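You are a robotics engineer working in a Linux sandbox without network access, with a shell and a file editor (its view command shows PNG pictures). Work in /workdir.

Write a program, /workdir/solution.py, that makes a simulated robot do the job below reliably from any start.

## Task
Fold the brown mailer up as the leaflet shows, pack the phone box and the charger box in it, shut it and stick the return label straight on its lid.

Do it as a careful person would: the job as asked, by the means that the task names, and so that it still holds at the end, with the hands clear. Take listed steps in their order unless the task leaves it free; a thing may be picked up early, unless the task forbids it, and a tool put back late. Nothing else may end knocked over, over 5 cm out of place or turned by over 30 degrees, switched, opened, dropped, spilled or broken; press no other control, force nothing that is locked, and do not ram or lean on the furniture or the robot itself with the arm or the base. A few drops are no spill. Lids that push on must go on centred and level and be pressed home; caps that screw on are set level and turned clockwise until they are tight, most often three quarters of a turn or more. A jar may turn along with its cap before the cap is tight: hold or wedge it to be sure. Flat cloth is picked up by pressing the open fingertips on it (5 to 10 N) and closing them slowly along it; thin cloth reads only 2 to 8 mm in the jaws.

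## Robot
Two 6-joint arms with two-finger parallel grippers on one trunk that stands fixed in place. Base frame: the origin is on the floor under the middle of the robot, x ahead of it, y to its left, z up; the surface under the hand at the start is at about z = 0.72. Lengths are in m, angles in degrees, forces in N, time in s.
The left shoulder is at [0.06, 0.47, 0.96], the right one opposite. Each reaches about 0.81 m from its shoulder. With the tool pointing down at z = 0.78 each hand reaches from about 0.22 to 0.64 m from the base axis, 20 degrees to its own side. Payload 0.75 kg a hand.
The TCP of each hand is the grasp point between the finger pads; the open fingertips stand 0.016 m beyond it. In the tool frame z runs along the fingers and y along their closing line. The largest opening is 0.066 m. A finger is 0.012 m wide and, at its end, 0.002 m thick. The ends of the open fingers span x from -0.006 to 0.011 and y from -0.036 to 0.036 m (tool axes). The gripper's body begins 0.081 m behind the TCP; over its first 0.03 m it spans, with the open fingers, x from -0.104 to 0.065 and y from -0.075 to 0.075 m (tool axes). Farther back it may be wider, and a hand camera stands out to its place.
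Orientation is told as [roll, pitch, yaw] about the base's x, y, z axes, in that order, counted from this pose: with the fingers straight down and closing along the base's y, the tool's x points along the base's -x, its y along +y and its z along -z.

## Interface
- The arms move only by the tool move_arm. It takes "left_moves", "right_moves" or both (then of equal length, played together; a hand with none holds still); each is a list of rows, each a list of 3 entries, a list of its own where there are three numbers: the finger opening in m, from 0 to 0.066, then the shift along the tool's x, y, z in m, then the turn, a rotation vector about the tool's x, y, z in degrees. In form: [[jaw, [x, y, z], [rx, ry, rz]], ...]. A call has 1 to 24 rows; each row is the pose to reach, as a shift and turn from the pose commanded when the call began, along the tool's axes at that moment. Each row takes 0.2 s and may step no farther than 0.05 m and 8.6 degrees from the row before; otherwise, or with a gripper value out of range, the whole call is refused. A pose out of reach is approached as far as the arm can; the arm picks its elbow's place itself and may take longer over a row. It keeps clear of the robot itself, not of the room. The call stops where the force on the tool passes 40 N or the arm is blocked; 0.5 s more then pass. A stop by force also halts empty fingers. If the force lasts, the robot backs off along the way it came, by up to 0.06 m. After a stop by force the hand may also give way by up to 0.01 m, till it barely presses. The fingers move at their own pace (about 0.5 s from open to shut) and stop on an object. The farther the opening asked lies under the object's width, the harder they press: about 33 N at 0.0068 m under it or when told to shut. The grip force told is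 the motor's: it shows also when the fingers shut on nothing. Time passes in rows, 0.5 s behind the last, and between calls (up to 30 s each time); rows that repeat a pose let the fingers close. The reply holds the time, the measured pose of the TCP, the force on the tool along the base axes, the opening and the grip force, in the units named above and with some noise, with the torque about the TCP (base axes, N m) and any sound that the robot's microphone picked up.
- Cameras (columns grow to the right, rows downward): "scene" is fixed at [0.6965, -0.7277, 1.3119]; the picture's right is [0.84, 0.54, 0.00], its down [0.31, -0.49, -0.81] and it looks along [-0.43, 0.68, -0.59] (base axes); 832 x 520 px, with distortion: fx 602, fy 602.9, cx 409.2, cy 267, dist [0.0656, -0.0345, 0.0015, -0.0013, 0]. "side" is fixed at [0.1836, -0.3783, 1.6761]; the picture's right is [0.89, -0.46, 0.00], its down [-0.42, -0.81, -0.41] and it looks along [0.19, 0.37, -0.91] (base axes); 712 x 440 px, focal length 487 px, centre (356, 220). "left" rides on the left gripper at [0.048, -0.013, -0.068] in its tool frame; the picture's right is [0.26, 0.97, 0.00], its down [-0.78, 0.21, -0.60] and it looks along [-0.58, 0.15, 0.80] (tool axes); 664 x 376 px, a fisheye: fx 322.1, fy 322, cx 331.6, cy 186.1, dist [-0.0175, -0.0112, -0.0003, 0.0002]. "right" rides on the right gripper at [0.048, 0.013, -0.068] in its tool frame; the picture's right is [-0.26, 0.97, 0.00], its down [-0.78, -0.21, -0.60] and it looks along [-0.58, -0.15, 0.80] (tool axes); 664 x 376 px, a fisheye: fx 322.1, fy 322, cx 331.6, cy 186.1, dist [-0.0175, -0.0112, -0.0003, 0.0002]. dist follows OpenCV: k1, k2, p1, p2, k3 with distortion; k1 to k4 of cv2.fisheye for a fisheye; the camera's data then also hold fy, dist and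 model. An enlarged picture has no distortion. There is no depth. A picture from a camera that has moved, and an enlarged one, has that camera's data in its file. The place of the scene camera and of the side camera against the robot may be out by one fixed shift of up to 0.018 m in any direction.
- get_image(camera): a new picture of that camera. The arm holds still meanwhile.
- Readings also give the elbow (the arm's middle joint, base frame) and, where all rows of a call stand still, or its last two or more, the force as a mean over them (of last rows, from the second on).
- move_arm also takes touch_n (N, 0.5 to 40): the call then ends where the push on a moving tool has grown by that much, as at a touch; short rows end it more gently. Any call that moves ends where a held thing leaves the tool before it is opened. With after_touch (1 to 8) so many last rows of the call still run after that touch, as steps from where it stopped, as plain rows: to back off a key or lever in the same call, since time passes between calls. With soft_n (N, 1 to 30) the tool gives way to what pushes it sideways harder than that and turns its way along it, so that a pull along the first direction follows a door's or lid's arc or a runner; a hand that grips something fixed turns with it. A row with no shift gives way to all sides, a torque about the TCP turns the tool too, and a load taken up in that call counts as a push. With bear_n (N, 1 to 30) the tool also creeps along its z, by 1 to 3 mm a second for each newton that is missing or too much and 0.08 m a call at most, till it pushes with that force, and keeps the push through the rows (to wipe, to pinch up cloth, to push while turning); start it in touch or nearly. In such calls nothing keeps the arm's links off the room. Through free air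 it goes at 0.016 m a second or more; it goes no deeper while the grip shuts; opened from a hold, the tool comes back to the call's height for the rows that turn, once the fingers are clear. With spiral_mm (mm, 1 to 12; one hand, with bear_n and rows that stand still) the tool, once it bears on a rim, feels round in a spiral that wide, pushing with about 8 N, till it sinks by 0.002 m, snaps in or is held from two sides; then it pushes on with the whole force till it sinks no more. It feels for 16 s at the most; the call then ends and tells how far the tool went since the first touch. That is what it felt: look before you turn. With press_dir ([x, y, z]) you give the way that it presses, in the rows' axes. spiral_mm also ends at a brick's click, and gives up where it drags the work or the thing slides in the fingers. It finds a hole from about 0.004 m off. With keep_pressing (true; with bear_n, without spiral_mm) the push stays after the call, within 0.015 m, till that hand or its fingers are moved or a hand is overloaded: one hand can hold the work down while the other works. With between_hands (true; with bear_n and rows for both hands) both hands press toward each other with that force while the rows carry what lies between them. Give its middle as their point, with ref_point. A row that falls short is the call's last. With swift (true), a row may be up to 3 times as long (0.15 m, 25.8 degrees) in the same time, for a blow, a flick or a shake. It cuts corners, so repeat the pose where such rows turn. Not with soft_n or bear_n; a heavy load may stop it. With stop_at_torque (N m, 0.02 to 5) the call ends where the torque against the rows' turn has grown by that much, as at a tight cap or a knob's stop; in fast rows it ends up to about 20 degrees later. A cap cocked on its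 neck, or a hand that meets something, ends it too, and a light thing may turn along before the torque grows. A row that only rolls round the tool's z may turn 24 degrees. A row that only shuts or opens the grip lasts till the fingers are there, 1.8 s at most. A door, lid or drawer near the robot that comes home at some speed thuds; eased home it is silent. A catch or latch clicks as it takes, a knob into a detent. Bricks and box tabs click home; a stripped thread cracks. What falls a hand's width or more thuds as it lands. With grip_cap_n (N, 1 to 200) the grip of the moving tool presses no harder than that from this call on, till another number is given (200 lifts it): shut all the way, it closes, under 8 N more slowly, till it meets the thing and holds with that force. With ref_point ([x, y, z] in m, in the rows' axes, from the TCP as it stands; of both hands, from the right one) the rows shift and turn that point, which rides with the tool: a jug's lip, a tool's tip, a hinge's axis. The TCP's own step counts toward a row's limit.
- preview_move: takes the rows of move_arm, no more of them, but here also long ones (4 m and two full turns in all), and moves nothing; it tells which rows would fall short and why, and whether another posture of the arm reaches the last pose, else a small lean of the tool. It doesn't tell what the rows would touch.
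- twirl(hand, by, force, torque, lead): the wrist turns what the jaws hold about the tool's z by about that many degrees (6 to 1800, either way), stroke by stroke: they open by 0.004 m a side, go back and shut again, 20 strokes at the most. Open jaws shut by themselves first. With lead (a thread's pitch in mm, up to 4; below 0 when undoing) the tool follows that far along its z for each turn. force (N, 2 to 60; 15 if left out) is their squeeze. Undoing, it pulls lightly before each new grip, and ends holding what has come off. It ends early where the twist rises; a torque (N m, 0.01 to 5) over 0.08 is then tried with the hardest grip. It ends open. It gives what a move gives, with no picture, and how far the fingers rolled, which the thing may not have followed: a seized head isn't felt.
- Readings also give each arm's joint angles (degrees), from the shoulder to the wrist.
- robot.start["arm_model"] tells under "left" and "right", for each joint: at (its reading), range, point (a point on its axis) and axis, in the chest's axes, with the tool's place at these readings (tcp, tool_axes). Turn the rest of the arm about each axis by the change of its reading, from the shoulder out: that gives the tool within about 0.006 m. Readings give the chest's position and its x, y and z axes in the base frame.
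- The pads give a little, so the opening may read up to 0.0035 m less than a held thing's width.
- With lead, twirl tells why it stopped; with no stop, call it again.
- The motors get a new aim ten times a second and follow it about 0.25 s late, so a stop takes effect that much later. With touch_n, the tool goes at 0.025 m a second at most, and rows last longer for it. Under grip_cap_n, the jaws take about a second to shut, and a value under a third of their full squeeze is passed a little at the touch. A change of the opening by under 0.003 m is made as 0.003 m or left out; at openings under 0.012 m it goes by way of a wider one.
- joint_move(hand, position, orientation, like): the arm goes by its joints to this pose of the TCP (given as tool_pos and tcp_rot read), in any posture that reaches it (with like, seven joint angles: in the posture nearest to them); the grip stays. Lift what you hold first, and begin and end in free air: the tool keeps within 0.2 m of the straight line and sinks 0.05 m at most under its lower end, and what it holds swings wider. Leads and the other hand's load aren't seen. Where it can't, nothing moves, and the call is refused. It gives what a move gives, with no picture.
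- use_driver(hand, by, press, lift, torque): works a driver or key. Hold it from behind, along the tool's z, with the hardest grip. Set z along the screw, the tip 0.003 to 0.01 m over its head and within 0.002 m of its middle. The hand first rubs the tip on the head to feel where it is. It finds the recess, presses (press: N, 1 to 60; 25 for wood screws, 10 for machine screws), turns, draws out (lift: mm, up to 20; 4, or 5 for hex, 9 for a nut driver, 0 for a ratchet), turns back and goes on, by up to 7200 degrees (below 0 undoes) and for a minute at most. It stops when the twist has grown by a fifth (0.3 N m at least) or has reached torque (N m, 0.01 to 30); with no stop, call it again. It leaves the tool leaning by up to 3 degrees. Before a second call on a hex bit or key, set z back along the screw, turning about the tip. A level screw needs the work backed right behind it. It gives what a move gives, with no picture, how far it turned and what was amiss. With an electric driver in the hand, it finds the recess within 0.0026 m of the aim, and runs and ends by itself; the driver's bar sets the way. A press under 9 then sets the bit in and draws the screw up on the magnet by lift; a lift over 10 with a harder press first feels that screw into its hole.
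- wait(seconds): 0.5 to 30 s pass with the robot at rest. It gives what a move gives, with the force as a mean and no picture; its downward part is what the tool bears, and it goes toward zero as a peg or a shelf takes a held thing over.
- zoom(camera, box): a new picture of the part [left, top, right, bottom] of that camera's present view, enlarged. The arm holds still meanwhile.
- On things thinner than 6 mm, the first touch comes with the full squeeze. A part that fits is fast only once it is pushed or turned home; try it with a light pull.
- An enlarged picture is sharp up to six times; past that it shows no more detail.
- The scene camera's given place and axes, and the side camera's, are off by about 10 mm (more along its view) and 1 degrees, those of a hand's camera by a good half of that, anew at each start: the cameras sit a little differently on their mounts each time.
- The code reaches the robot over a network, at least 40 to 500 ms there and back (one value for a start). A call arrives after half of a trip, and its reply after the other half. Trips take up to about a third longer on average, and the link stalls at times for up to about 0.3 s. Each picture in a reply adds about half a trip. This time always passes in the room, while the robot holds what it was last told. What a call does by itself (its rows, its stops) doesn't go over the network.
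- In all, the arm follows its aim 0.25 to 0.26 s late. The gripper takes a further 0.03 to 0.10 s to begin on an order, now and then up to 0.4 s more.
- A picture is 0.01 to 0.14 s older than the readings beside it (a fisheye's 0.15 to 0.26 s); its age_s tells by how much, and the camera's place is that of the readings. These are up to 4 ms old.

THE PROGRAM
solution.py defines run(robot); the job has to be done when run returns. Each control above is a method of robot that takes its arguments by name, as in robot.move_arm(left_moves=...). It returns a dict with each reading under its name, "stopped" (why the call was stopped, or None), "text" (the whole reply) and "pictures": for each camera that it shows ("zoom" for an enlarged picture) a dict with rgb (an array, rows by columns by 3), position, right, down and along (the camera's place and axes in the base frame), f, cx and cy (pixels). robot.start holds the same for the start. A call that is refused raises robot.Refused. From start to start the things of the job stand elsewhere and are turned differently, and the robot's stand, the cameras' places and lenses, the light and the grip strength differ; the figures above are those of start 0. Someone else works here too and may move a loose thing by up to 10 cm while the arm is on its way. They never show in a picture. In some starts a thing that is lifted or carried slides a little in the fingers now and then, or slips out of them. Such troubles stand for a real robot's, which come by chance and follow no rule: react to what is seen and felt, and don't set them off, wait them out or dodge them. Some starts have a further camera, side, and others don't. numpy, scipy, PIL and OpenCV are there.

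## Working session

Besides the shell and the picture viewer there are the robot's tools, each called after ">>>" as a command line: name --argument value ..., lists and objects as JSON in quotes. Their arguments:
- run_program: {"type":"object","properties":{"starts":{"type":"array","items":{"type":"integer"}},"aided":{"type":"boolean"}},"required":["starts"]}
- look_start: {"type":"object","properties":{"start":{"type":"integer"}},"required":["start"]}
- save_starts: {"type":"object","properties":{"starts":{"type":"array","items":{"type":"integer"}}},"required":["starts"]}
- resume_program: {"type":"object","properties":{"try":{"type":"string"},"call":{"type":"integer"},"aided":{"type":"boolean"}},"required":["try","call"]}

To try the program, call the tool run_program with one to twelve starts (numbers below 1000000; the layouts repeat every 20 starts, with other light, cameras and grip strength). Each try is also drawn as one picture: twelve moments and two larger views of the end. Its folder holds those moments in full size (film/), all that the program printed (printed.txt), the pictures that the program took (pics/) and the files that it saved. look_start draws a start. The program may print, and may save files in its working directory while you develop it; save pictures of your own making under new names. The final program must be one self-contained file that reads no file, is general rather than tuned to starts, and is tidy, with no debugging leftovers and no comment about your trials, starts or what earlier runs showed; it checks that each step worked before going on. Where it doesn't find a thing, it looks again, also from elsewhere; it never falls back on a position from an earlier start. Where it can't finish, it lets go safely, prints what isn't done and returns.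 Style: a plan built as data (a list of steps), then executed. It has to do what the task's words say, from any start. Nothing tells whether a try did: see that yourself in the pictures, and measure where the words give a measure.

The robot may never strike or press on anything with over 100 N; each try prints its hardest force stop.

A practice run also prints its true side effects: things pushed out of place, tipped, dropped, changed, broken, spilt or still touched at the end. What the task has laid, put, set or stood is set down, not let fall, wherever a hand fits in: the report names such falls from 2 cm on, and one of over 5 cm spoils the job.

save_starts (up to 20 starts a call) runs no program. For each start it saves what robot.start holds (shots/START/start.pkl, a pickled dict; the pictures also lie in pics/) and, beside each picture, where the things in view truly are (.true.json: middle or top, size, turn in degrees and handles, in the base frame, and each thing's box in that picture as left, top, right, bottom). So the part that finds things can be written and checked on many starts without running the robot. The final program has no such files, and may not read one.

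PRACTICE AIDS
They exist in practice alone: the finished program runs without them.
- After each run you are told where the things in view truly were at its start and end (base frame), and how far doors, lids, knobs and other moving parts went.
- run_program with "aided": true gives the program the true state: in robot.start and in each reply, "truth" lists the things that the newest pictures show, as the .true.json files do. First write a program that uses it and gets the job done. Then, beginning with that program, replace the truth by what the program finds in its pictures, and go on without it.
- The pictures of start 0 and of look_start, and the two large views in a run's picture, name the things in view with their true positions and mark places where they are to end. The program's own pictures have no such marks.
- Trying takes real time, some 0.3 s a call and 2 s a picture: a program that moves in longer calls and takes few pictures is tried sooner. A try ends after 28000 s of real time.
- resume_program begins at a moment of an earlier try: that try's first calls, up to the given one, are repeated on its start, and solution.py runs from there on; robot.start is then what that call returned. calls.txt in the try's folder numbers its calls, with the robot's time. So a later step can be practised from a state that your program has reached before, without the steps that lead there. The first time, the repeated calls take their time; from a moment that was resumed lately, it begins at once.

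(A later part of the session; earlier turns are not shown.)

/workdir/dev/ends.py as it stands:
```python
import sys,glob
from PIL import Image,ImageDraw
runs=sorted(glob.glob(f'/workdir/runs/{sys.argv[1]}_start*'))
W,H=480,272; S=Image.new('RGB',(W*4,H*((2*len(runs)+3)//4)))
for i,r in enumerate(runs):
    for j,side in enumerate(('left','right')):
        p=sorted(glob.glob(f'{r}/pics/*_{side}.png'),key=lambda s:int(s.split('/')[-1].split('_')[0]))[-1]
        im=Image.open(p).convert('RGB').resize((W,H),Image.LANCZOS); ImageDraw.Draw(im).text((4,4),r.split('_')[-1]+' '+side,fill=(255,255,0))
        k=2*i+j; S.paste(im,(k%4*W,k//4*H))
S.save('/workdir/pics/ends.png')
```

>>> resume_program --try "108_start218" --call 488 --aided true

```text
start 218: the program ran to its end; ended at 947 s after 54 calls; force stops 0; side effects: none; picture: runs/110_start218/film.png
truly, at the start (base frame, m): brown mailer middle [0.306, -0.139, 0.721], turned -88.0 degrees; phone box middle [0.481, 0.152, 0.729], turned 87.0 degrees; brown mailer inside top [0.31, -0.139, 0.723], turned -88.0 degrees; charger box middle [0.335, 0.189, 0.729], turned -64.0 degrees; return label middle [0.397, -0.373, 0.795], turned -86.0 degrees; brown mailer left inner wall middle [0.3, 0.054, 0.721], turned to 0.0 degrees (shut 90.0, open 0.0); brown mailer left wall top middle [0.301, 0.021, 0.721], turned to 0.0 degrees (shut 90.0, open 0.0); brown mailer right back ear middle [0.395, -0.256, 0.721], turned to 0.0 degrees (shut 90.0, open 0.0); brown mailer right outer wall middle [0.31, -0.267, 0.721], turned to -0.0 degrees (shut 90.0, open 0.0); brown mailer right wall top middle [0.311, -0.3, 0.721], turned to 0.0 degrees (shut 90.0, open 0.0); brown mailer back wall middle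 [0.393, -0.137, 0.721], turned to -0.0 degrees (shut 90.0, open 0.0); brown mailer left outer wall middle [0.302, -0.011, 0.721], turned to -0.0 degrees (shut 90.0, open 0.0); label feeder middle [0.44, -0.37, 0.757], turned -86.0 degrees; brown mailer left back ear middle [0.387, -0.017, 0.721], turned to 0.0 degrees (shut 90.0, open 0.0); brown mailer right inner wall middle [0.312, -0.332, 0.721], turned to 0.0 degrees (shut 90.0, open 0.0); brown mailer right lid wing middle [0.481, -0.243, 0.721], turned to 0.0 degrees (shut 90.0, open 0.0)
truly, at the end (base frame, m): brown mailer middle [0.359, 0.114, 0.721], turned -88.0 degrees; phone box middle [0.481, 0.152, 0.729], turned 87.0 degrees; brown mailer inside top [0.363, 0.114, 0.723], turned -88.0 degrees; charger box middle [0.241, 0.188, 0.729], turned -64.0 degrees; return label middle [0.397, -0.373, 0.795], turned -86.0 degrees; brown mailer left lid wing middle [0.427, 0.225, 0.835], turned to 1.2 degrees (shut 90.0, open 0.0); brown mailer left wall top middle [0.355, 0.249, 0.771], turned to 39.3 degrees (shut 90.0, open 0.0); brown mailer right lid wing middle [0.434, 0.008, 0.835], turned to 0.8 degrees (shut 90.0, open 0.0); brown mailer left inner wall middle [0.355, 0.221, 0.784], turned to 69.7 degrees (shut 90.0, open 0.0); brown mailer right inner wall middle [0.365, -0.079, 0.728], turned to 10.9 degrees (shut 90.0, open 0.0); brown mailer right wall top middle [0.364, -0.047, 0.722], turned to -0.2 degrees (shut 90.0, open 0.0); brown mailer left outer wall middle [0.355, 0.231, 0.745], turned to 51.4 degrees (shut 90.0, open 0.0); brown mailer left back ear middle [0.392, 0.214, 0.753], turned to 80.7 degrees (shut 90.0, open 0.0); brown mailer left front ear middle [0.321, 0.209, 0.752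], turned to 87.3 degrees (shut 90.0, open 0.0); brown mailer right back ear middle [0.398, 0.015, 0.753], turned to 78.0 degrees (shut 90.0, open 0.0); brown mailer right outer wall middle [0.363, -0.014, 0.722], turned to 0.4 degrees (shut 90.0, open 0.0)
truly, parts that move: brown mailer left inner wall turns from 90 (shut) to 0 (open) degrees: 0 at the start, 0 to 117.1 on the way, 69.7 at the end; brown mailer left wall top turns from 90 (shut) to 0 (open) degrees: 0 at the start, 0 to 73.5 on the way, 39.3 at the end; brown mailer right back ear turns from 90 (shut) to 0 (open) degrees: 0 at the start, 0 to 78.1 on the way, 78 at the end; brown mailer right outer wall turns from 90 (shut) to 0 (open) degrees: -0 at the start, -0 to 0.5 on the way, 0.4 at the end; brown mailer right wall top turns from 90 (shut) to 0 (open) degrees: 0 at the start, -0.2 to 0 on the way, -0.2 at the end; brown mailer back wall turns from 90 (shut) to 0 (open) degrees: -0 at the start, -0 to 82.6 on the way, 82.4 at the end; brown mailer left outer wall turns from 90 (shut) to 0 (open) degrees: -0 at the start, -0 to 90.3 on the way, 51.4 at the end; brown mailer left back ear turns from 90 (shut) to 0 (open) degrees: 0 at the start, 0 to 89.9 on the way, 80.7 at the end
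While trying to roll the left side over: the inner wall has not stayed down
FAILED roll the left side over
real 63
```

```bash
cd /workdir; cp dev/solution_107.py solution.py; md5sum solution.py; wc -l solution.py; ls runs | tail -8; python3 dev/ends.py 107; ls -la pics/ends.png
```

```text
84497c6ef670a178d3438858191bcc79  solution.py
2230 solution.py
107_start215
107_start216
107_start217
107_start218
107_start219
108_start218
109_start218
110_start218
-rw-r--r-- 1 agent agent 3479203 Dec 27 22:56 pics/ends.png
```

```bash
cd /workdir; wc runs/110_start218/trace.txt; cut -c1-220 runs/110_start218/trace.txt | head -120
```

```text
  9  79 420 runs/110_start218/trace.txt
9 roll the left side over @489
  plan 15 opt0 [0.357 0.113] 2 tow=None gap 38 margin 3 lee 10 things 4
  938s #0 front_earL=83 outerL=54 topL=24 innerL=80 | moved [0 2] 0  topL!39 innerL!70
While trying to roll the left side over: the inner wall has not stayed down
    at [('roll_side', 1998)] call 534 t 938 #2
  947s #4  | moved [0 0] 0  topL!39 innerL!70
FAILED roll the left side over
settles [2.  1.9 0.3]
real 63
```

View /workdir/pics/ends.png

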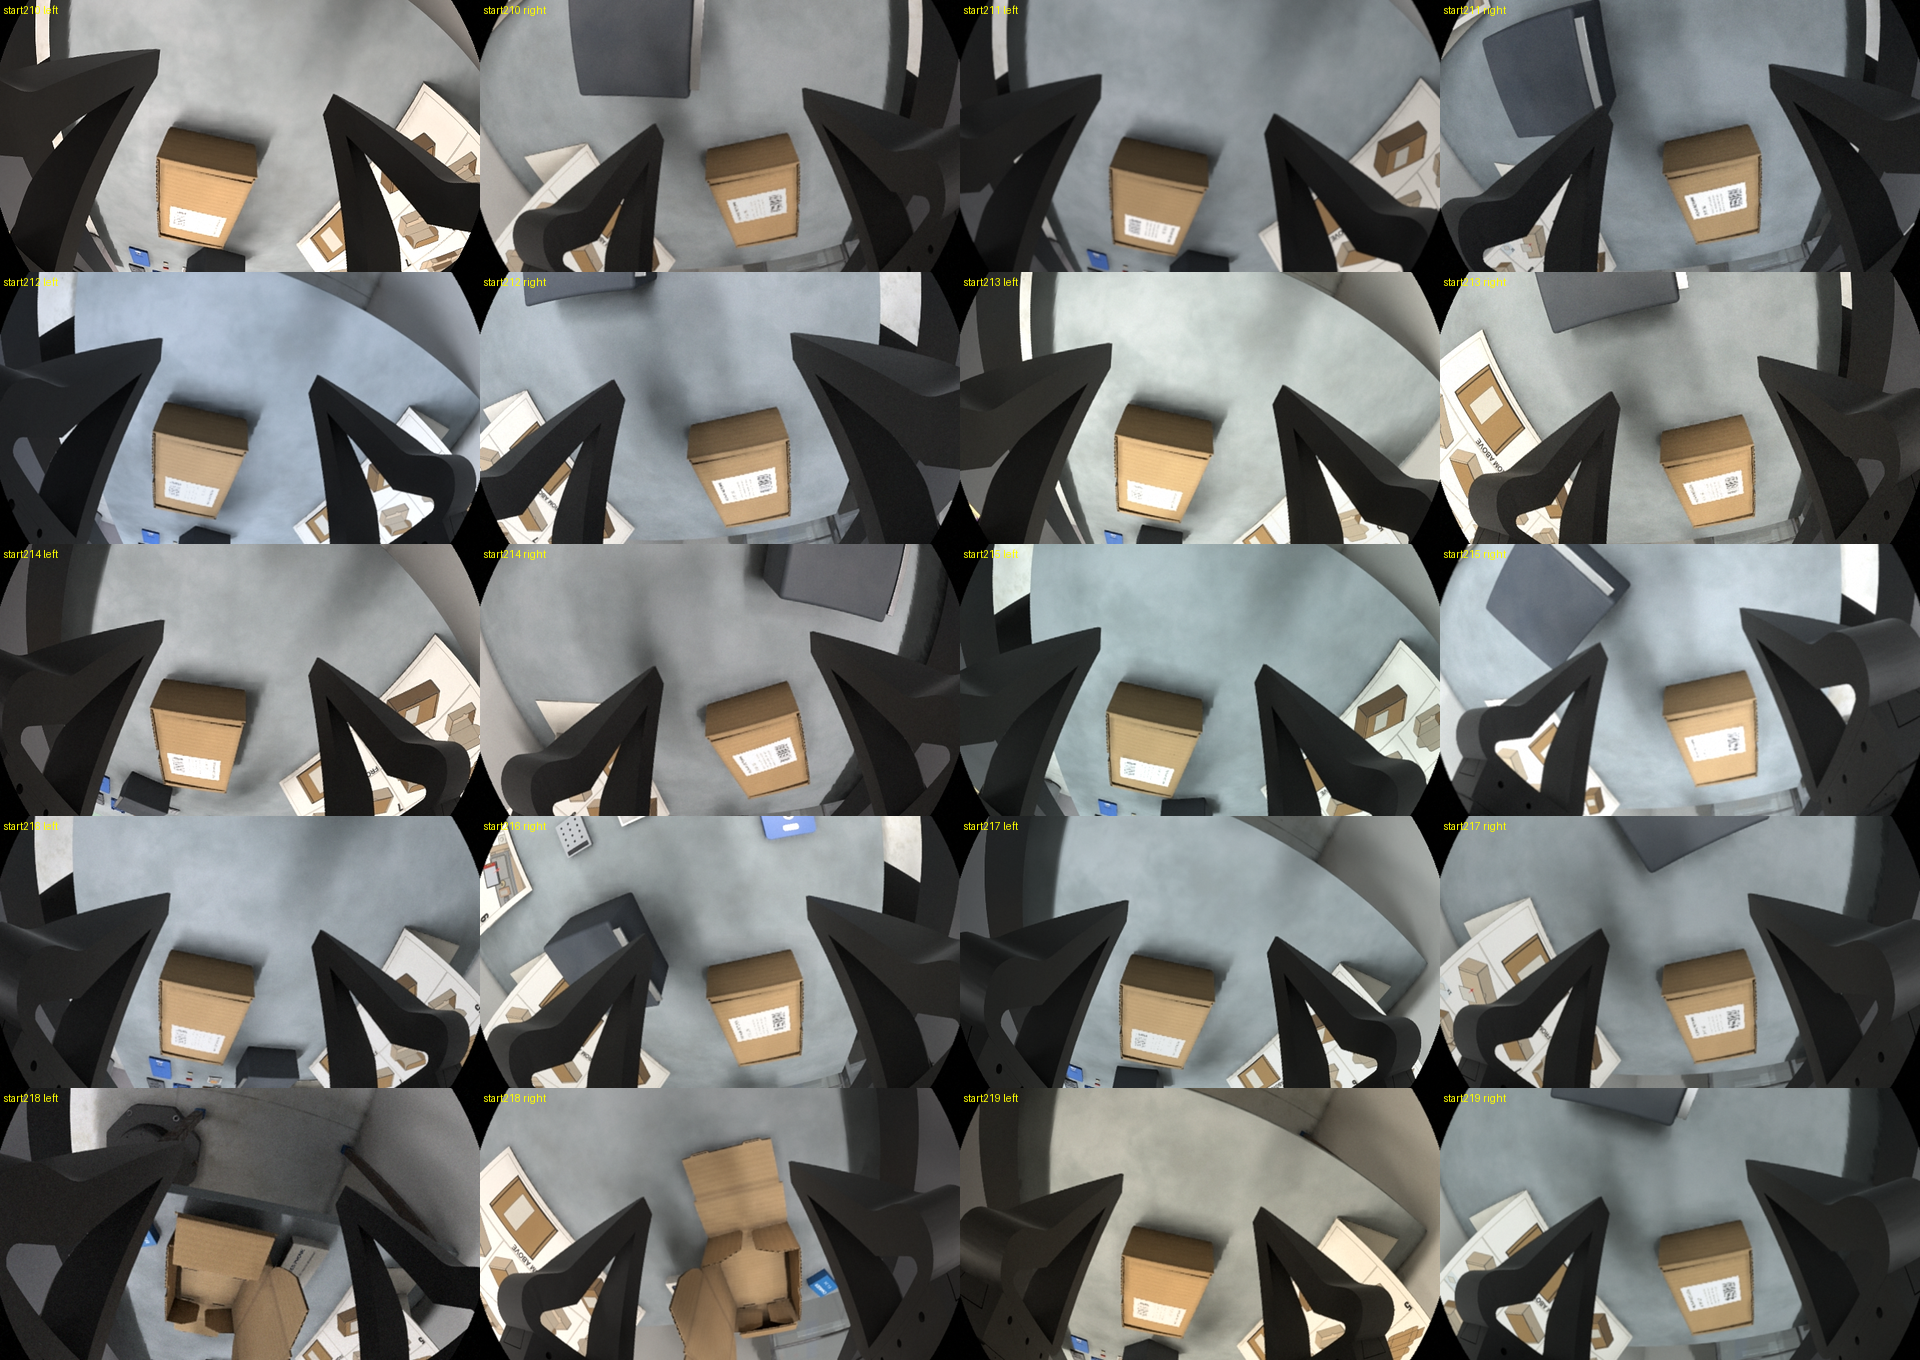

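```bash
cd /workdir; ls runs/110_start218; cat runs/110_start218/printed.txt | cut -c1-200 | head -50; cat src/mk.sh; ls src; wc -l src/*.py
```

```text
calls.pkl
calls.txt
ck09.pkl
film
film.png
log.pkl
pics
printed.txt
solution.py
trace.txt
While trying to roll the left side over: the inner wall has not stayed down
FAILED roll the left side over
real 63
#!/bin/bash
# usage: mk.sh "N0=0;RESUME=None;LAST=99;TRIES=2" [extra files]
cd /workdir/src; cfg="$1"; shift; (cat a_math.py b_arms.py c_model.py d_vision.py e_calib.py f_strokes.py g_room.py h_job.py; echo "N0=0;RESUME=None;LAST=99;TRIES=2;$cfg"; cat z_aided.py "$@") > ../solution.py; python3 -m py_compile ../solution.py
a_math.py
b_arms.py
c_model.py
d_vision.py
e_calib.py
f_strokes.py
final.sh
g_room.py
h_job.py
mk.sh
z_aided.py
   201 src/a_math.py
   338 src/b_arms.py
    62 src/c_model.py
   336 src/d_vision.py
    38 src/e_calib.py
   484 src/f_strokes.py
   232 src/g_room.py
   539 src/h_job.py
   127 src/z_aided.py
  2357 total
```

```bash
cd /workdir/src; grep -n "ROLL_KEYS" -A 135 f_strokes.py | sed -n 1,190p
```

```text
237:ROLL_KEYS = {'over': ((196, 76, 38, 16, 0, 0), (168, 74, 38, 16, 0, 0), (142, 82, 38, 16, 0, 0),
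238-                      (118, 85, 38, 24, 0, 0), (100, 85, 38, 36, -1, 0), (88, 81, 36, 44, -3, 2),
239-                      (81, 72, 33, 42, -3, 5), (81, 63, 30, 33, -2, 8), (82, 57, 27, 27, -1, 10)),
240-             'ease': ((80, 61, 26, 30, 0, 2), (71, 59, 22, 38, 0, 1), (68, 53, 20, 42, 0, 3)),
241-             'again': ((138, 95, 42, 66, 0, 0), (88, 88, 45, 66, 0, 0), (66, 85, 45, 66, 0, 0), (53, 77, 40, 62, 0, 0),
242-                       (57, 61, 30, 50, 0, 2), (62, 50, 20, 42, 0, 3)),
243-             'down': ((67, 45, 15, 38, 0, 4), (67, 34, 10, 32, 0, 5), (71, 23, 3, 30, 1, 2), (80, 21, -2, 26, 3, -4))}
244-
245-
246-def roll_stroke(creased=False):
247-    """Push a raised side upright, roll its inner wall over, and squeeze and draw it into the slots.
248-
249-    If the inner wall hangs inward already, it is the outer finger that pushes the side upright.
250-    """
251-    def squeeze(slope, z, force, grip=0):
252-        return Way((-28, 90, z), lean(9, slope, 180), 8.4, 1, grip=grip, push=(0, 0, -force))
253-
254-    def draw(grip):
255-        return (move('go', squeeze(-2, 18, grip - 1), hold=8, grip_cap_n=grip)
256-                + move('go', squeeze(-2, 18, 2), squeeze(-2, 18, 0, 14), hold=2))
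257-
258-    over, ease, again, down = ([Way((-28, v, z), lean(9, slope, 180), jaw, 1, push=(0, out, -force))
259:                                for v, z, slope, jaw, out, force in keys] for keys in ROLL_KEYS.values())
260-    first, *ways = again if creased else over
261-    stroke = reach(first.but((0, 10, 45)), first, flip=True) + move('go', *ways, step=7, turn=4, hold=2)
262-    if not creased:
263-        stroke += move('dwell', seconds=10) + move('go', *ease, step=5, hold=1)
264-    rocking = sum((move('go', squeeze(*key), turn=3, hold=2)
265-                   for key in ((-2, 24, -2, 24), (-2, 25, -3), (7, 25, -3), (1, 24, -2))), [])
266-    stroke += (move('go', *down, step=6, hold=1) + move('go', squeeze(1, 23, -4), step=4, hold=3)
267-               + 3 * move('if', test=lambda drive, arm: arm.width > 0.0096, then=rocking) + draw(13))
268-    for grip in (19, 25, 25):
269-        anew = move('go', squeeze(-2, 29, 0, 14), hold=1) + move('go', squeeze(-2, 29, 0), hold=5, grip_cap_n=grip)
270-        stroke += move('if', test=lambda drive, arm: not drive.clicks, then=anew + draw(grip))
271-    free = Way((-28, 78, 19), lean(9, 0, 180), 36, 1)
272-    return (stroke + move('go', free, step=4, hold=2, grip_cap_n=200)
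273-            + leave(free.but((0, 0, 75)), free.but((0, 40, 100), R=over[0].R)))
274-
275-
276-def seat_stroke(force=25):
277-    """Press on a rolled wall so that its tabs click home."""
278-    way = Way((-24, 89.5, 62), lean(-6, 3, 270))
279-    return press(way, force) + move('dwell', seconds=1) + release(way)
280-
281-
282-def pick_ways(R):
283-    """In a frame under a box's middle: where the hand's camera sees the box, and where the hand grips it."""
284-    return Way(18 * UP - R @ (-47, 0, 99), R, 66), Way((0, 0, 4 + 33 * abs(R[2, 1])), R, 66)
285-
286-
287-def holding(width):
288-    return move('feel', least=width - 6, most=width + 4)
289-
290-
291-def pick_stroke(R, width):
292-    """Grip a box that lies on the table, and lift it."""
293-    above, way = pick_ways(R)
294-    return (move('go', above, way.but((0, 0, 30)), step=20, hold=1) + move('settle') + move('go', way, step=8, hold=1)
295-            + move('arrive', within=11) + move('settle') + move('go', way.but(grip=0), hold=4) + holding(width)
296-            + move('go', way.but((0, 0, 30), grip=0), above.but(grip=0), step=15, hold=1) + holding(width))
297-
298-
299-def slide_stroke(slope, shift):
300-    """Press on a box and slide it by a shift, in a frame under its middle."""
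301-    start = Way((0, 0, 18), lean(slope))
302-    end, above = start.but(shift), (50 * np.sin(rad(slope)), 0, 120)
303-    return (move('turn', start.but(above), flip=False) + move('go', start.but((0, 0, 12)), step=15, hold=1)
304-            + move('settle') + move('go', start, start.but(push=(0, 0, -5)), step=4, hold=1)
305-            + move('go', end.but(push=(0, 0, -5)), step=6, hold=1)
306-            + move('go', end, end.but((0, 0, 12)), end.but(above), step=12) + move('relax'))
307-
308-
309-def return_stroke(R, beside):
310-    """Set the box in the hand back where it was taken from."""
311-    above, way = pick_ways(R)
312-    return (move('turn', beside.but(grip=0), flip=False) + move('go', above.but(grip=0), way.but((0, 0, 30), grip=0))
313-            + move('go', way.but((0, 0, 2), grip=0), step=6, hold=1) + move('go', way, hold=3)
314-            + move('go', way.but((0, 0, 30)), above, beside))
315-
316-
317-def put_stroke(way):
318-    """Set the box in the hand down inside the mailer."""
319-    beside, above = (way.but(p=np.array(p, float)) for p in ((-30, BYPASS, 110), (-20, 0, 110)))
320-    opening = way.jaw + 6
321-    free = way.but(jaw=opening)
322-    return (move('turn', beside, flip=False) + holding(way.jaw) + move('go', above, way.but(back=65), step=15, hold=1)
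323-            + move('arrive', within=14) + move('settle') + holding(way.jaw)
324-            + move('go', way.but(back=22), step=8, hold=1) + move('arrive', within=14) + move('settle')
325-            + move('go', way, step=3, hold=1) + move('go', free, hold=3) + move('go', free.but(back=60), step=10)
326-            + move('go', above.but(jaw=opening), beside.but(jaw=opening), step=30) + move('relax'))
327-
328-
329-# For each box: where it is put, gripped across its width or, turned by a quarter, across its length.
330-PUTS = {'phone': [Way((8, 0, 10), lean(-12, 0, 270), 58, grip=0)],
331-        'charger': [Way((0, 0, 27), lean(-11, 0, 270), 40, grip=0), Way((1, 0, 28), lean(-12, 0, 270), 56, grip=0)]}
332-
333-
334-def wing_grip(lid, wing, jaw=3, grip=0):
335-    """The grip on a wing of the lid."""
336-    p, R = on_panel('wingL', (195.3, 115.2, 0), back=88, lid=lid, wingL=wing)
337-    return Way(p, R @ tool((np.cos(rad(8)), np.sin(rad(8)), 0), -UP), jaw, grip=grip)
338-
339-
340-def on_lid(lid, R, r=92, v=20):
341-    """The fingertips on the outside of the lid, r from its hinge."""
342-    return Way(on_panel('lid', (115.3 + r, v, -2.5), back=91, lid=lid)[0], R)
343-
344-
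345-def wing_stroke(lid=0, left=0, right=0):
346-    """Fold both wings in, and lower the lid until the side walls hold them."""
347-    off, downward = wing_grip(48, 93, 16, 16), [on_lid(a, lean(8, 28, 270)) for a in (48, 58, 68, 78, 88)]
348-
349-    def take(who, wing):
350-        open_ = wing_grip(lid, wing, 50, 50)
351-        return (move('turn', open_.but((0, 25, 0), back=90), who=who, flip=False)
352-                + move('go', open_.but(back=30), open_, who=who, step=15, hold=1) + move('settle', who=who)
353-                + move('go', wing_grip(lid, wing), who=who, hold=5) + move('feel', who=who, least=0.5, most=6))
354-
355-    def let_go(who):
356-        return (move('go', off, who=who, hold=2) + move('go', off.but(back=25), who=who, step=10)
357-                + move('go', off.but((0, 25, 50), back=25), who=who, step=20) + move('relax', who=who))
358-
359-    inward = [wing_grip(0, a) for a in range(16, 97, 16) if a > min(left, right, 90)]
360-    return (take(OWN, left) + take(OTHER, right) + move('go', *inward, who=BOTH, step=8, turn=6, hold=1)
361-            + move('go', *[wing_grip(a, 96) for a in range(8, 49, 8)], who=BOTH, step=8, turn=4, hold=2)
362-            + let_go(OWN) + move('go', downward[0].but((5, 90, 60)), downward[0].but((15, 0, 15)), step=20, hold=1)
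363-            + move('go', downward[0], step=6, hold=1) + let_go(OTHER)
364-            + move('go', off.but((0, 110, 60), back=25), who=OTHER) + press(HOLD_WALL, 15, OTHER)
365-            + move('go', *downward[1:], downward[-1].but(push=(0, 0, -4)), step=6, hold=2) + move('dwell', seconds=5)
366-            + move('go', downward[3], downward[1], step=8) + leave(downward[1].but((0, 10, 60)))
367-            + release(HOLD_WALL, OTHER))
368-
369-
370-def tuck_grip(lid, tuck, jaw=3, grip=0):
371-    """The grip on the end of the tuck flap."""
372-    p, R = on_panel('tuck', (253.1, 72, 0), back=91, lid=lid, tuck=tuck)
373-    return Way(p, R @ tool((0, 1, 0), UP), jaw, grip=grip)
374-
375-
376-def flap_stroke(lid, tuck, there, back, flip):
377-    """Take the tuck flap from the side, and lead it there and back through (lid, tuck) angles."""
378-    lid = max(lid - 8, min(lid, 52))        # a lid that lies low may yet spring up
379-    open_, free = tuck_grip(lid, tuck, 66, 66), tuck_grip(*back[-1], 14, 14)
380-    return (reach(open_.but((0, 0, 25), back=70), open_.but(back=30), open_, flip=flip)
381-            + move('go', tuck_grip(lid, tuck), hold=5) + move('feel', least=0.5, most=6)
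382-            + move('go', *[tuck_grip(*key) for key in there], step=6, turn=5, hold=1) + move('dwell', seconds=8)
383-            + move('go', *[tuck_grip(*key) for key in back], step=6, turn=5) + move('go', free, hold=3)
384-            + move('go', free.but(back=25), step=8) + leave(free.but((0, 0, 25), back=70)))
385-
386-
387-def reopen_stroke(lid, tuck):
388-    """Raise the lid again, so that the wings can be taken."""
389-    keys = [(angle, tuck) for angle in range(50, -11, -10) if angle < lid - 8]
390-    return flap_stroke(lid, tuck, keys, [(angle, tuck) for angle in (5, 20)], flip=False)
391-
392-
393-def crease_stroke(lid, tuck):
394-    """Bend the tuck flap past square."""
```

```bash
cd /workdir/src; grep -n "def lift_side" -B2 -A 110 h_job.py; cat z_aided.py
```

```text
275-            self.work(stroke([wall]), side, **{ears[wall]: 86})
276-
277:    def lift_side(self, side):
278-        """Raise a side from the table. A leaning wall is set upright first, as its ear would be in the way."""
279-        def make_room(stroke):
280-            options = [(held(stroke + ahead, HOLD_BASE, 20), side) for ahead in (roll_stroke(), [])]
281-            self.make_room(options, (0.355, 0.03 * side), 50 if side > 0 else 25, 35)
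282-
283-        for wall in ('back', 'front'):
284-            if self.angles[wall] < 84.5:
285-                make_room(upright_stroke(wall) + lift_stroke())
286-                self.work(held(upright_stroke(wall), HOLD_BASE, 20), side, **{wall: 87})
287-        make_room(lift_stroke())
288-        self.work(held(lift_stroke(), HOLD_BASE, 20), side, **{'outer' + TAG[side]: 48})
289-
290-    def roll_side(self, side):
291-        """Roll a side over its ears, and press its tabs home."""
292-        def upright():
293-            return self.drive.clicks or self.folded(**{outer: 80}) and self.angles[top] + self.angles[inner] > 155
294-
295-        rolled = {name + TAG[side]: angle for name, angle in ROLLED.items()}
296-        outer, top, inner, *ears = rolled
297-        if not upright():
298-            if not self.folded(**{outer: 25}):
299-                if not self.folded(**dict.fromkeys(ears, 60)):
300-                    self.fold_ears(side)
301-                self.lift_side(side)
302-            roll = held(roll_stroke(self.angles[top] + self.angles[inner] > 75), HOLD_BASE, 20)
303-            self.make_room([(roll + seat_stroke(), side)], (0.355, 0.03 * side), 50)
304-            self.work(roll, side, **rolled)
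305-        for force in (25, 32):
306-            if not upright():
307-                raise Trouble('the inner wall has not stayed down')
308-            self.work(seat_stroke(force), side, **rolled)
309-            if self.drive.clicks:
310-                break
311-        if upright():
312-            if self.locked:
313-                rolled.update(front=89.3, back=89.3)
314-            self.angles.update(rolled)
315-            self.locked.update(rolled)
316-
317-    def outward(self, name):
318-        """The direction (radians) in which a thing lies from the left shoulder."""
319-        return np.arctan2(*(self.things[name].pose[:3, 3] - shoulder(1))[1::-1])
320-
321-    def grasps(self, name):
322-        """Ways to take a box, leaning as far as reach demands."""
323-        (x, y, yaw), azimuth = xy_yaw(self.things[name].pose), self.outward(name)
324-        to_read = inv(self.arms[1].error(self.arms[1].q))
325-        for quarter, put in enumerate(PUTS[name]):
326-            frame = planar(x, y, azimuth + (yaw + (quarter + 1) * np.pi / 2 - azimuth) % np.pi - np.pi / 2)
327-            toward = np.sign(frame[:3, :3].T @ rz(azimuth) @ (0, -1, 0))
328-            for pitch, roll in product(range(0, 13, 4), (0, 4, 8)):
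329-                R = ry(rad(pitch) * toward[1]) @ rx(rad(roll) * toward[0]) @ DOWN
330-                spare = min(leeway(postures(1, to_read @ frame @ way.pose(1))[0]) for way in pick_ways(R))
331-                yield Grasp(4 * shortfall(spare, 5) + 0.5 * pitch + roll + 6 * quarter, frame, R, put)
332-
333-    def grasp(self, name):
334-        return min(self.grasps(name), key=lambda grasp: grasp.cost)
335-
336-    def draw_near(self, name):
337-        """Bring a box within easy reach of the left hand, and clear of the robot's stand."""
338-        for _ in range(3):
339-            x = self.things[name].pose[0, 3]
340-            if x < 0.265:
341-                self.slide(name, np.array([0.3 - x, 0, 0]))
342-            elif self.grasp(name).cost > 32:
343-                self.slide(name, rz(self.outward(name)) @ (-0.07, 0, 0))
344-
345-    def bypass(self, grasp):
346-        """The waypoint, in a grasp's frame, by which the hand keeps clear of the mailer's wing."""
347-        above, to_box = pick_ways(grasp.R)[0], inv(self.box) @ grasp.frame
348-        return above.but(to_box[1, :3] * max(0, BYPASS - apply(to_box, above.p / 1e3)[1] * 1e3))
349-
350-    def sight_box(self, name, grasp):
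351-        """Bring the left hand over a box, and return the grasp shifted to where the box lies now."""
352-        beside, above, before = self.bypass(grasp), pick_ways(grasp.R)[0], self.things[name].pose
353-        self.drive.perform(move('turn', beside, flip=False) + move('go', above), 1, grasp.frame)
354-        likeness, T = spot(self.drive.photos(self.arms[1])[0], name, TABLE + SIZES[name][2], grasp.frame[:2, 3], 0.06)
355-        if likeness < 0.6 or apart(T, before)[0] > 0.02 or abs(askew(T, before)) > 15:
356-            self.drive.perform(move('go', beside), 1, grasp.frame)
357-            self.doubted.add(name)
358-            self.find(name)
359-            raise Trouble(f'the {name} box has moved')
360-        self.note(name, T)
361-        return grasp._replace(frame=planar(*T[:2, 3], xy_yaw(grasp.frame)[2] + rad(askew(T, before))))
362-
363-    def is_packed(self, name, views):
364-        likeness, T = best_spot(views, name, self.box[2, 3] + PACKED_TOP[name], self.box[:2, 3], 0.1)
365-        return likeness > (0.5 if name == 'phone' else 0.65) and self.inside(T)
366-
367-    def put_back(self, grasp):
368-        """If the left hand still holds a box, set it down where it was taken from."""
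369-        arm = self.arms[1]
370-        if arm.width > 0.03 and arm.grip > 5 and self.withdraw(arm, let_go=False):
371-            self.drive.perform(return_stroke(grasp.R, self.bypass(grasp)), 1, grasp.frame)
372-
373-    def pack(self, name):
374-        """Set a box down in the mailer, and see that it lies there."""
375-        if not self.is_packed(name, self.look()):
376-            self.draw_near(name)
377-            grasp = self.grasp(name)
378-            errand = self.errand(pick_stroke(grasp.R, grasp.put.jaw), 1, grasp.frame)
379-            self.make_room([(put_stroke(grasp.put) + FINISHING, 1)], FINISH, errand=errand)
380-            grasp = self.sight_box(name, grasp)
381-            fetch = pick_stroke(grasp.R, grasp.put.jaw) + move('go', self.bypass(grasp).but(grip=0))
382-            try:
383-                self.drive.perform(fetch, 1, grasp.frame)
384-                self.drive.perform(put_stroke(grasp.put), 1, self.box)
385-            except (Trouble, self.robot.Refused):
386-                self.put_back(grasp)
387-                raise
# ---- development harness (logging only)
import pickle, glob, time, traceback, builtins
np.set_printoptions(precision=3,suppress=True,linewidth=170)
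_trace=open('trace.txt','w')
def print(*a):
    line=' '.join(map(str,a)); _trace.write(line+'\n'); _trace.flush()
    if globals().get('LOUD') or line.startswith(('FAILED','DONE','real','ERROR','While','The label')): builtins.print(line[:200])
SHORT={'front wall':'front','back wall':'back','lid':'lid','tuck flap':'tuck'}
for w,s,g in(('left','L',1),('right','R',-1)):
    for a,k in(('front ear','front_ear'),('back ear','back_ear'),('lid wing','wing'),('outer wall','outer'),('wall top','top'),('inner wall','inner')): SHORT[w+' '+a]=k+s
class Spy:
    def __init__(s,robot): s.r=robot; s.Refused=robot.Refused; s.start=robot.start; s.truth={}; s.now={}; s.n=0; s.t=0; s.log=[]; s.calls=[]; s.seen(robot.start); s.told={}; s.tag=''
    def seen(s,r):
        s.t=r.get('time',s.t); now={SHORT.get(t['name'].replace('brown mailer ',''),t['name']):t for t in r.get('truth',[])}; s.now.update(now); s.truth.update(now)
        odd=[l for l in r['text'].split('\n') if l.startswith(('stopped','heard')) or 'short' in l and 'joints allow' not in l]
        if odd: print('   !',round(s.t),re.sub(r'\(the readings.*|; the commanded.*|stopped in |the force on the tool passed its limit|, approached as far as the arm can','',' '.join(odd))[:130])
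    def __getattr__(s,name):
        def call(**kw):
            s.n+=1
            try: r=getattr(s.r,name)(**kw)
            except s.Refused as e: print('   refused',name,str(e)[:200]); raise
            s.seen(r)
            if 'left_tool_pos' in r: s.last=r; s.calls.append((s.n,name,s.tag,kw,{k:v for k,v in r.items() if k not in('pictures','truth')}))
            return r
        return call
    def angles(s): return {k:v['now'] for k,v in s.now.items() if k in PANELS}
def wrap(owner,name):
    def deco(f):
        old=owner[name] if isinstance(owner,dict) else getattr(owner,name); new=lambda *a,**k:f(old,*a,**k)
        owner.__setitem__(name,new) if isinstance(owner,dict) else setattr(owner,name,new)
    return deco
@wrap(Driver,'photos')
def _(old,self,*arms):
    s=self.robot; s.now={}; V=old(self,*arms)
    for v in V: s.log.append(dict(c=v.camera,side=v.arm.side,q=v.q,cal=v.arm.calibration,T=v.pose(),width=v.arm.width,tag=s.tag,truth=dict(s.truth),now=list(s.now),t=s.t,hand=v.arm.pose(),other=self.arms[-v.arm.side].pose()))
    return V
_m=[0]
@wrap(Tracker,'misfit')
def _(old,self,x): _m[0]=old(self,x); return _m[0]
@wrap(Tracker,'search')
def _(old,self,x): print(f'    search (misfit {_m[0]:.3f})'); return old(self,x)
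@wrap(Job,'look')
def _(old,self,**ex):
    s=self.robot; before=dict(box=self.box,angles=dict(self.angles),expected=ex,locked=set(self.locked))
    try: return old(self,**ex)
    finally:
        for e in s.log[-2:]: e.update(look=True,before=before,box=self.box,angles=dict(self.angles))
        D=inv(before['box'])@self.box; A={k:v for k,v in self.angles.items() if abs(v-s.told.get(k,0))>3.5}; s.told.update(A); T=s.angles()
        print(f'  {s.t:.0f}s #{len(s.log)-2}',' '.join(f'{k}={v:.0f}' for k,v in A.items()),'| moved',(D[:2,3]*1e3).round().astype(int),int(deg(xy_yaw(D)[2]).round()),f'm{_m[0]*100:.1f}'*int(_m[0]>0.005),*[f'{k}!{T[k]:.0f}' for k in T if abs(T[k]-self.angles[k])>7])
@wrap(Planner,'best')
def _(old,self,sweeps,*a):
    c=old(self,sweeps,*a); _,k,place,tow=c; w=sweeps[k]
    print(f'  plan {c.cost:.0f} opt{k} {place[:2]} {deg(place[2]):.0f} tow={tow} gap {w.clearance(place[None],self.things)[0]:.0f} margin {w.margins(place[None],self.bounds).min():.0f} lee {w.leeway(place,self.arms):.0f} things {len(self.things)}'); return c
@wrap(Job,'slide')
def _(old,self,name,shift):
    p=self.things[name].pose[:2,3]; print('    slide',name,p,shift[:2]); old(self,name,shift); print('    slid, off by',((self.things[name].pose[:2,3]-p-shift[:2])*1e3).round())
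@wrap(Job,'sight_label')
def _(old,self,hold): r=old(self,hold); print('    hold',np.round(hold,1),np.round(r,1)); return r
@wrap(globals(),'calibrate')
def _(old,*a): r=old(*a); print('  misses',(r[1]*1e3).round(1)); return r
@wrap(globals(),'find_blank')
def _(old,*a): r=old(*a); print('  blank',xy_yaw(r[0]),f'{r[1]:.2f}'); return r
@wrap(globals(),'best_spot')
def _(old,views,name,z,middle,radius):
    r=old(views,name,z,middle,radius)
    if radius<0.2 and r[1] is not None: print(f'    in box: {name} {r[0]:.2f}',((r[1][:2,3]-middle)*1e3).round(),deg(xy_yaw(r[1])[2]).round(1))
    return r
@wrap(Job,'note')
def _(old,self,name,T):
    if name not in self.things or apart(T,self.things[name].pose)[0]>0.012: print('    seen',name,T[:2,3],deg(xy_yaw(T)[2]).round())
    old(self,name,T)
@wrap(Job,'sight_box')
def _(old,self,name,g): g=old(self,name,g); print('    grasp',round(g.cost),g.R[:,2].round(2),g.put.jaw); return g
@wrap(Job,'label_skew')
def _(old,self,v): r=old(self,v); print('    skew',r); return r
@wrap(Job,'back_off')
def _(old,self,*a,**k):
    tb=sys.exc_info()[2]
    if tb: print('    at',[(f.name,f.lineno) for f in traceback.extract_tb(tb)][1:4],f'call {self.robot.n} t {self.robot.t:.0f} #{len(self.robot.log)}'); self.drive.photos(*self.arms.values())
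    return old(self,*a,**k)
import sys
_settles=[]
@wrap(Driver,'settle')
def _(old,self,arms):
    n=self.robot.n; a=[norm(x.miss())*1e3 for x in arms]; old(self,arms); b=[norm(x.miss())*1e3 for x in arms]; _settles.append((self.robot.n-n,max(a),max(b)))
    if max(b)>2.5: print(f'    settle {self.robot.t:.0f}s',np.round(a,1),np.round(b,1))
@wrap(Driver,'do_ground')
def _(old,self,arms,f):
    old(self,arms,f)
    if abs(arms[0].rise)>0.0025: print(f'    ground {self.robot.t:.0f}s {arms[0].name} {arms[0].rise*1e3:.1f}')
def checkpoint(job,i):
    s=job.robot; st=dict(i=i,cal={k:a.calibration for k,a in job.arms.items()},rows={k:tuple([a.row.command,tuple(a.row.aim),a.row.q,a.trailing,a.trim]) for k,a in job.arms.items()},things={k:tuple(t) for k,t in job.things.items()},told=s.told,
        job={k:(tuple(v) if k in('bounds','hold') and v else v) for k,v in vars(job).items() if k not in('robot','drive','arms','things')},t=s.t,n=s.n)
    pickle.dump(st,open(f'ck{i:02d}.pkl','wb'))
def restore(job,path):
    st=pickle.load(open(path,'rb')); s=job.robot; vars(job).update(st['job']); s.told=st['told']; job.things={k:Thing(*t) for k,t in st['things'].items()}
    for k,a in job.arms.items(): a.calibration=st['cal'][k]; c,aim,q,a.trailing,a.trim=st['rows'][k]; a.row=Row(c,Aim(*aim),q)
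    if job.bounds: job.bounds=Bounds(*(tuple(job.bounds)+(0.215,))[:3])
    s.n+=st['n']; return st['i']
def run(robot):
    s=Spy(robot); job=Job(s); first=0; t0=time.time()
    try:
        if RESUME and robot.start["time"]>5: first=restore(job,min((f'/workdir/runs/{r}/ck{i:02d}.pkl' for r,i in RESUME),key=lambda p:abs(pickle.load(open(p,'rb'))['t']-robot.start['time'])))
        if first and "PREP" in globals(): first=PREP(job) or first
        for i,step in list(enumerate(PLAN))[first:(LAST if first else globals().get("LAST0",99))+1]:
            checkpoint(job,i); print(f'{i} {step.title} @{s.n}'); s.tag=step.title
            if not job.carry_out(step._replace(tries=min(step.tries,TRIES))): print('FAILED',step.title); job.back_off(); break
        else: checkpoint(job,min(LAST+1,len(PLAN))); print('DONE @',s.n)
    except Exception as e: print('ERROR',repr(e),[(f.name,f.lineno) for f in traceback.extract_tb(e.__traceback__)])
    print('settles',np.mean(_settles+[(0,0,0)],0).round(1)); print('real',round(time.time()-t0)); pickle.dump(s.log,open('log.pkl','wb')); pickle.dump(s.calls,open('calls.pkl','wb'))

TRACE=globals().get('TRACE')
if TRACE:
    _go=Driver.do_go; _last={}
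    def traced(self,arms,frame,*ways,**o):
        s=self.robot; mode=TRACE(s,arms,ways,o)
        if not mode: return _go(self,arms,frame,*ways,**o)
        for k,w in enumerate(ways):
            try: _go(self,arms,frame,w,**{**o,'hold':o.get('hold',0) if k==len(ways)-1 else 0})
            finally:
                if mode>1: self.photos(*[arms[0],self.arms[-arms[0].side]][:mode-1])
                A={k:v for k,v in s.angles().items() if abs(v-_last.setdefault(k,v))>1.5}; _last.update(A); out=''
                for a in arms:
                    tip=apply(inv(frame)@a.pose(),w.offset(a.side))*1e3*[1,a.side,1]; F=frame[:3,:3].T@s.last[a.name+'_contact_force']*[1,a.side,1]
                    out+=f' {a.name[0]} d{(tip-w.p).round().astype(int)} F{F.round().astype(int)} w{a.width*1e3:.1f}/{a.grip:.0f}'
                print(f'#{len(s.log)-1} {w.p.round().astype(int)}{out}',' '.join(f'{k}={v:.1f}' for k,v in A.items()))
    Driver.do_go=traced
```

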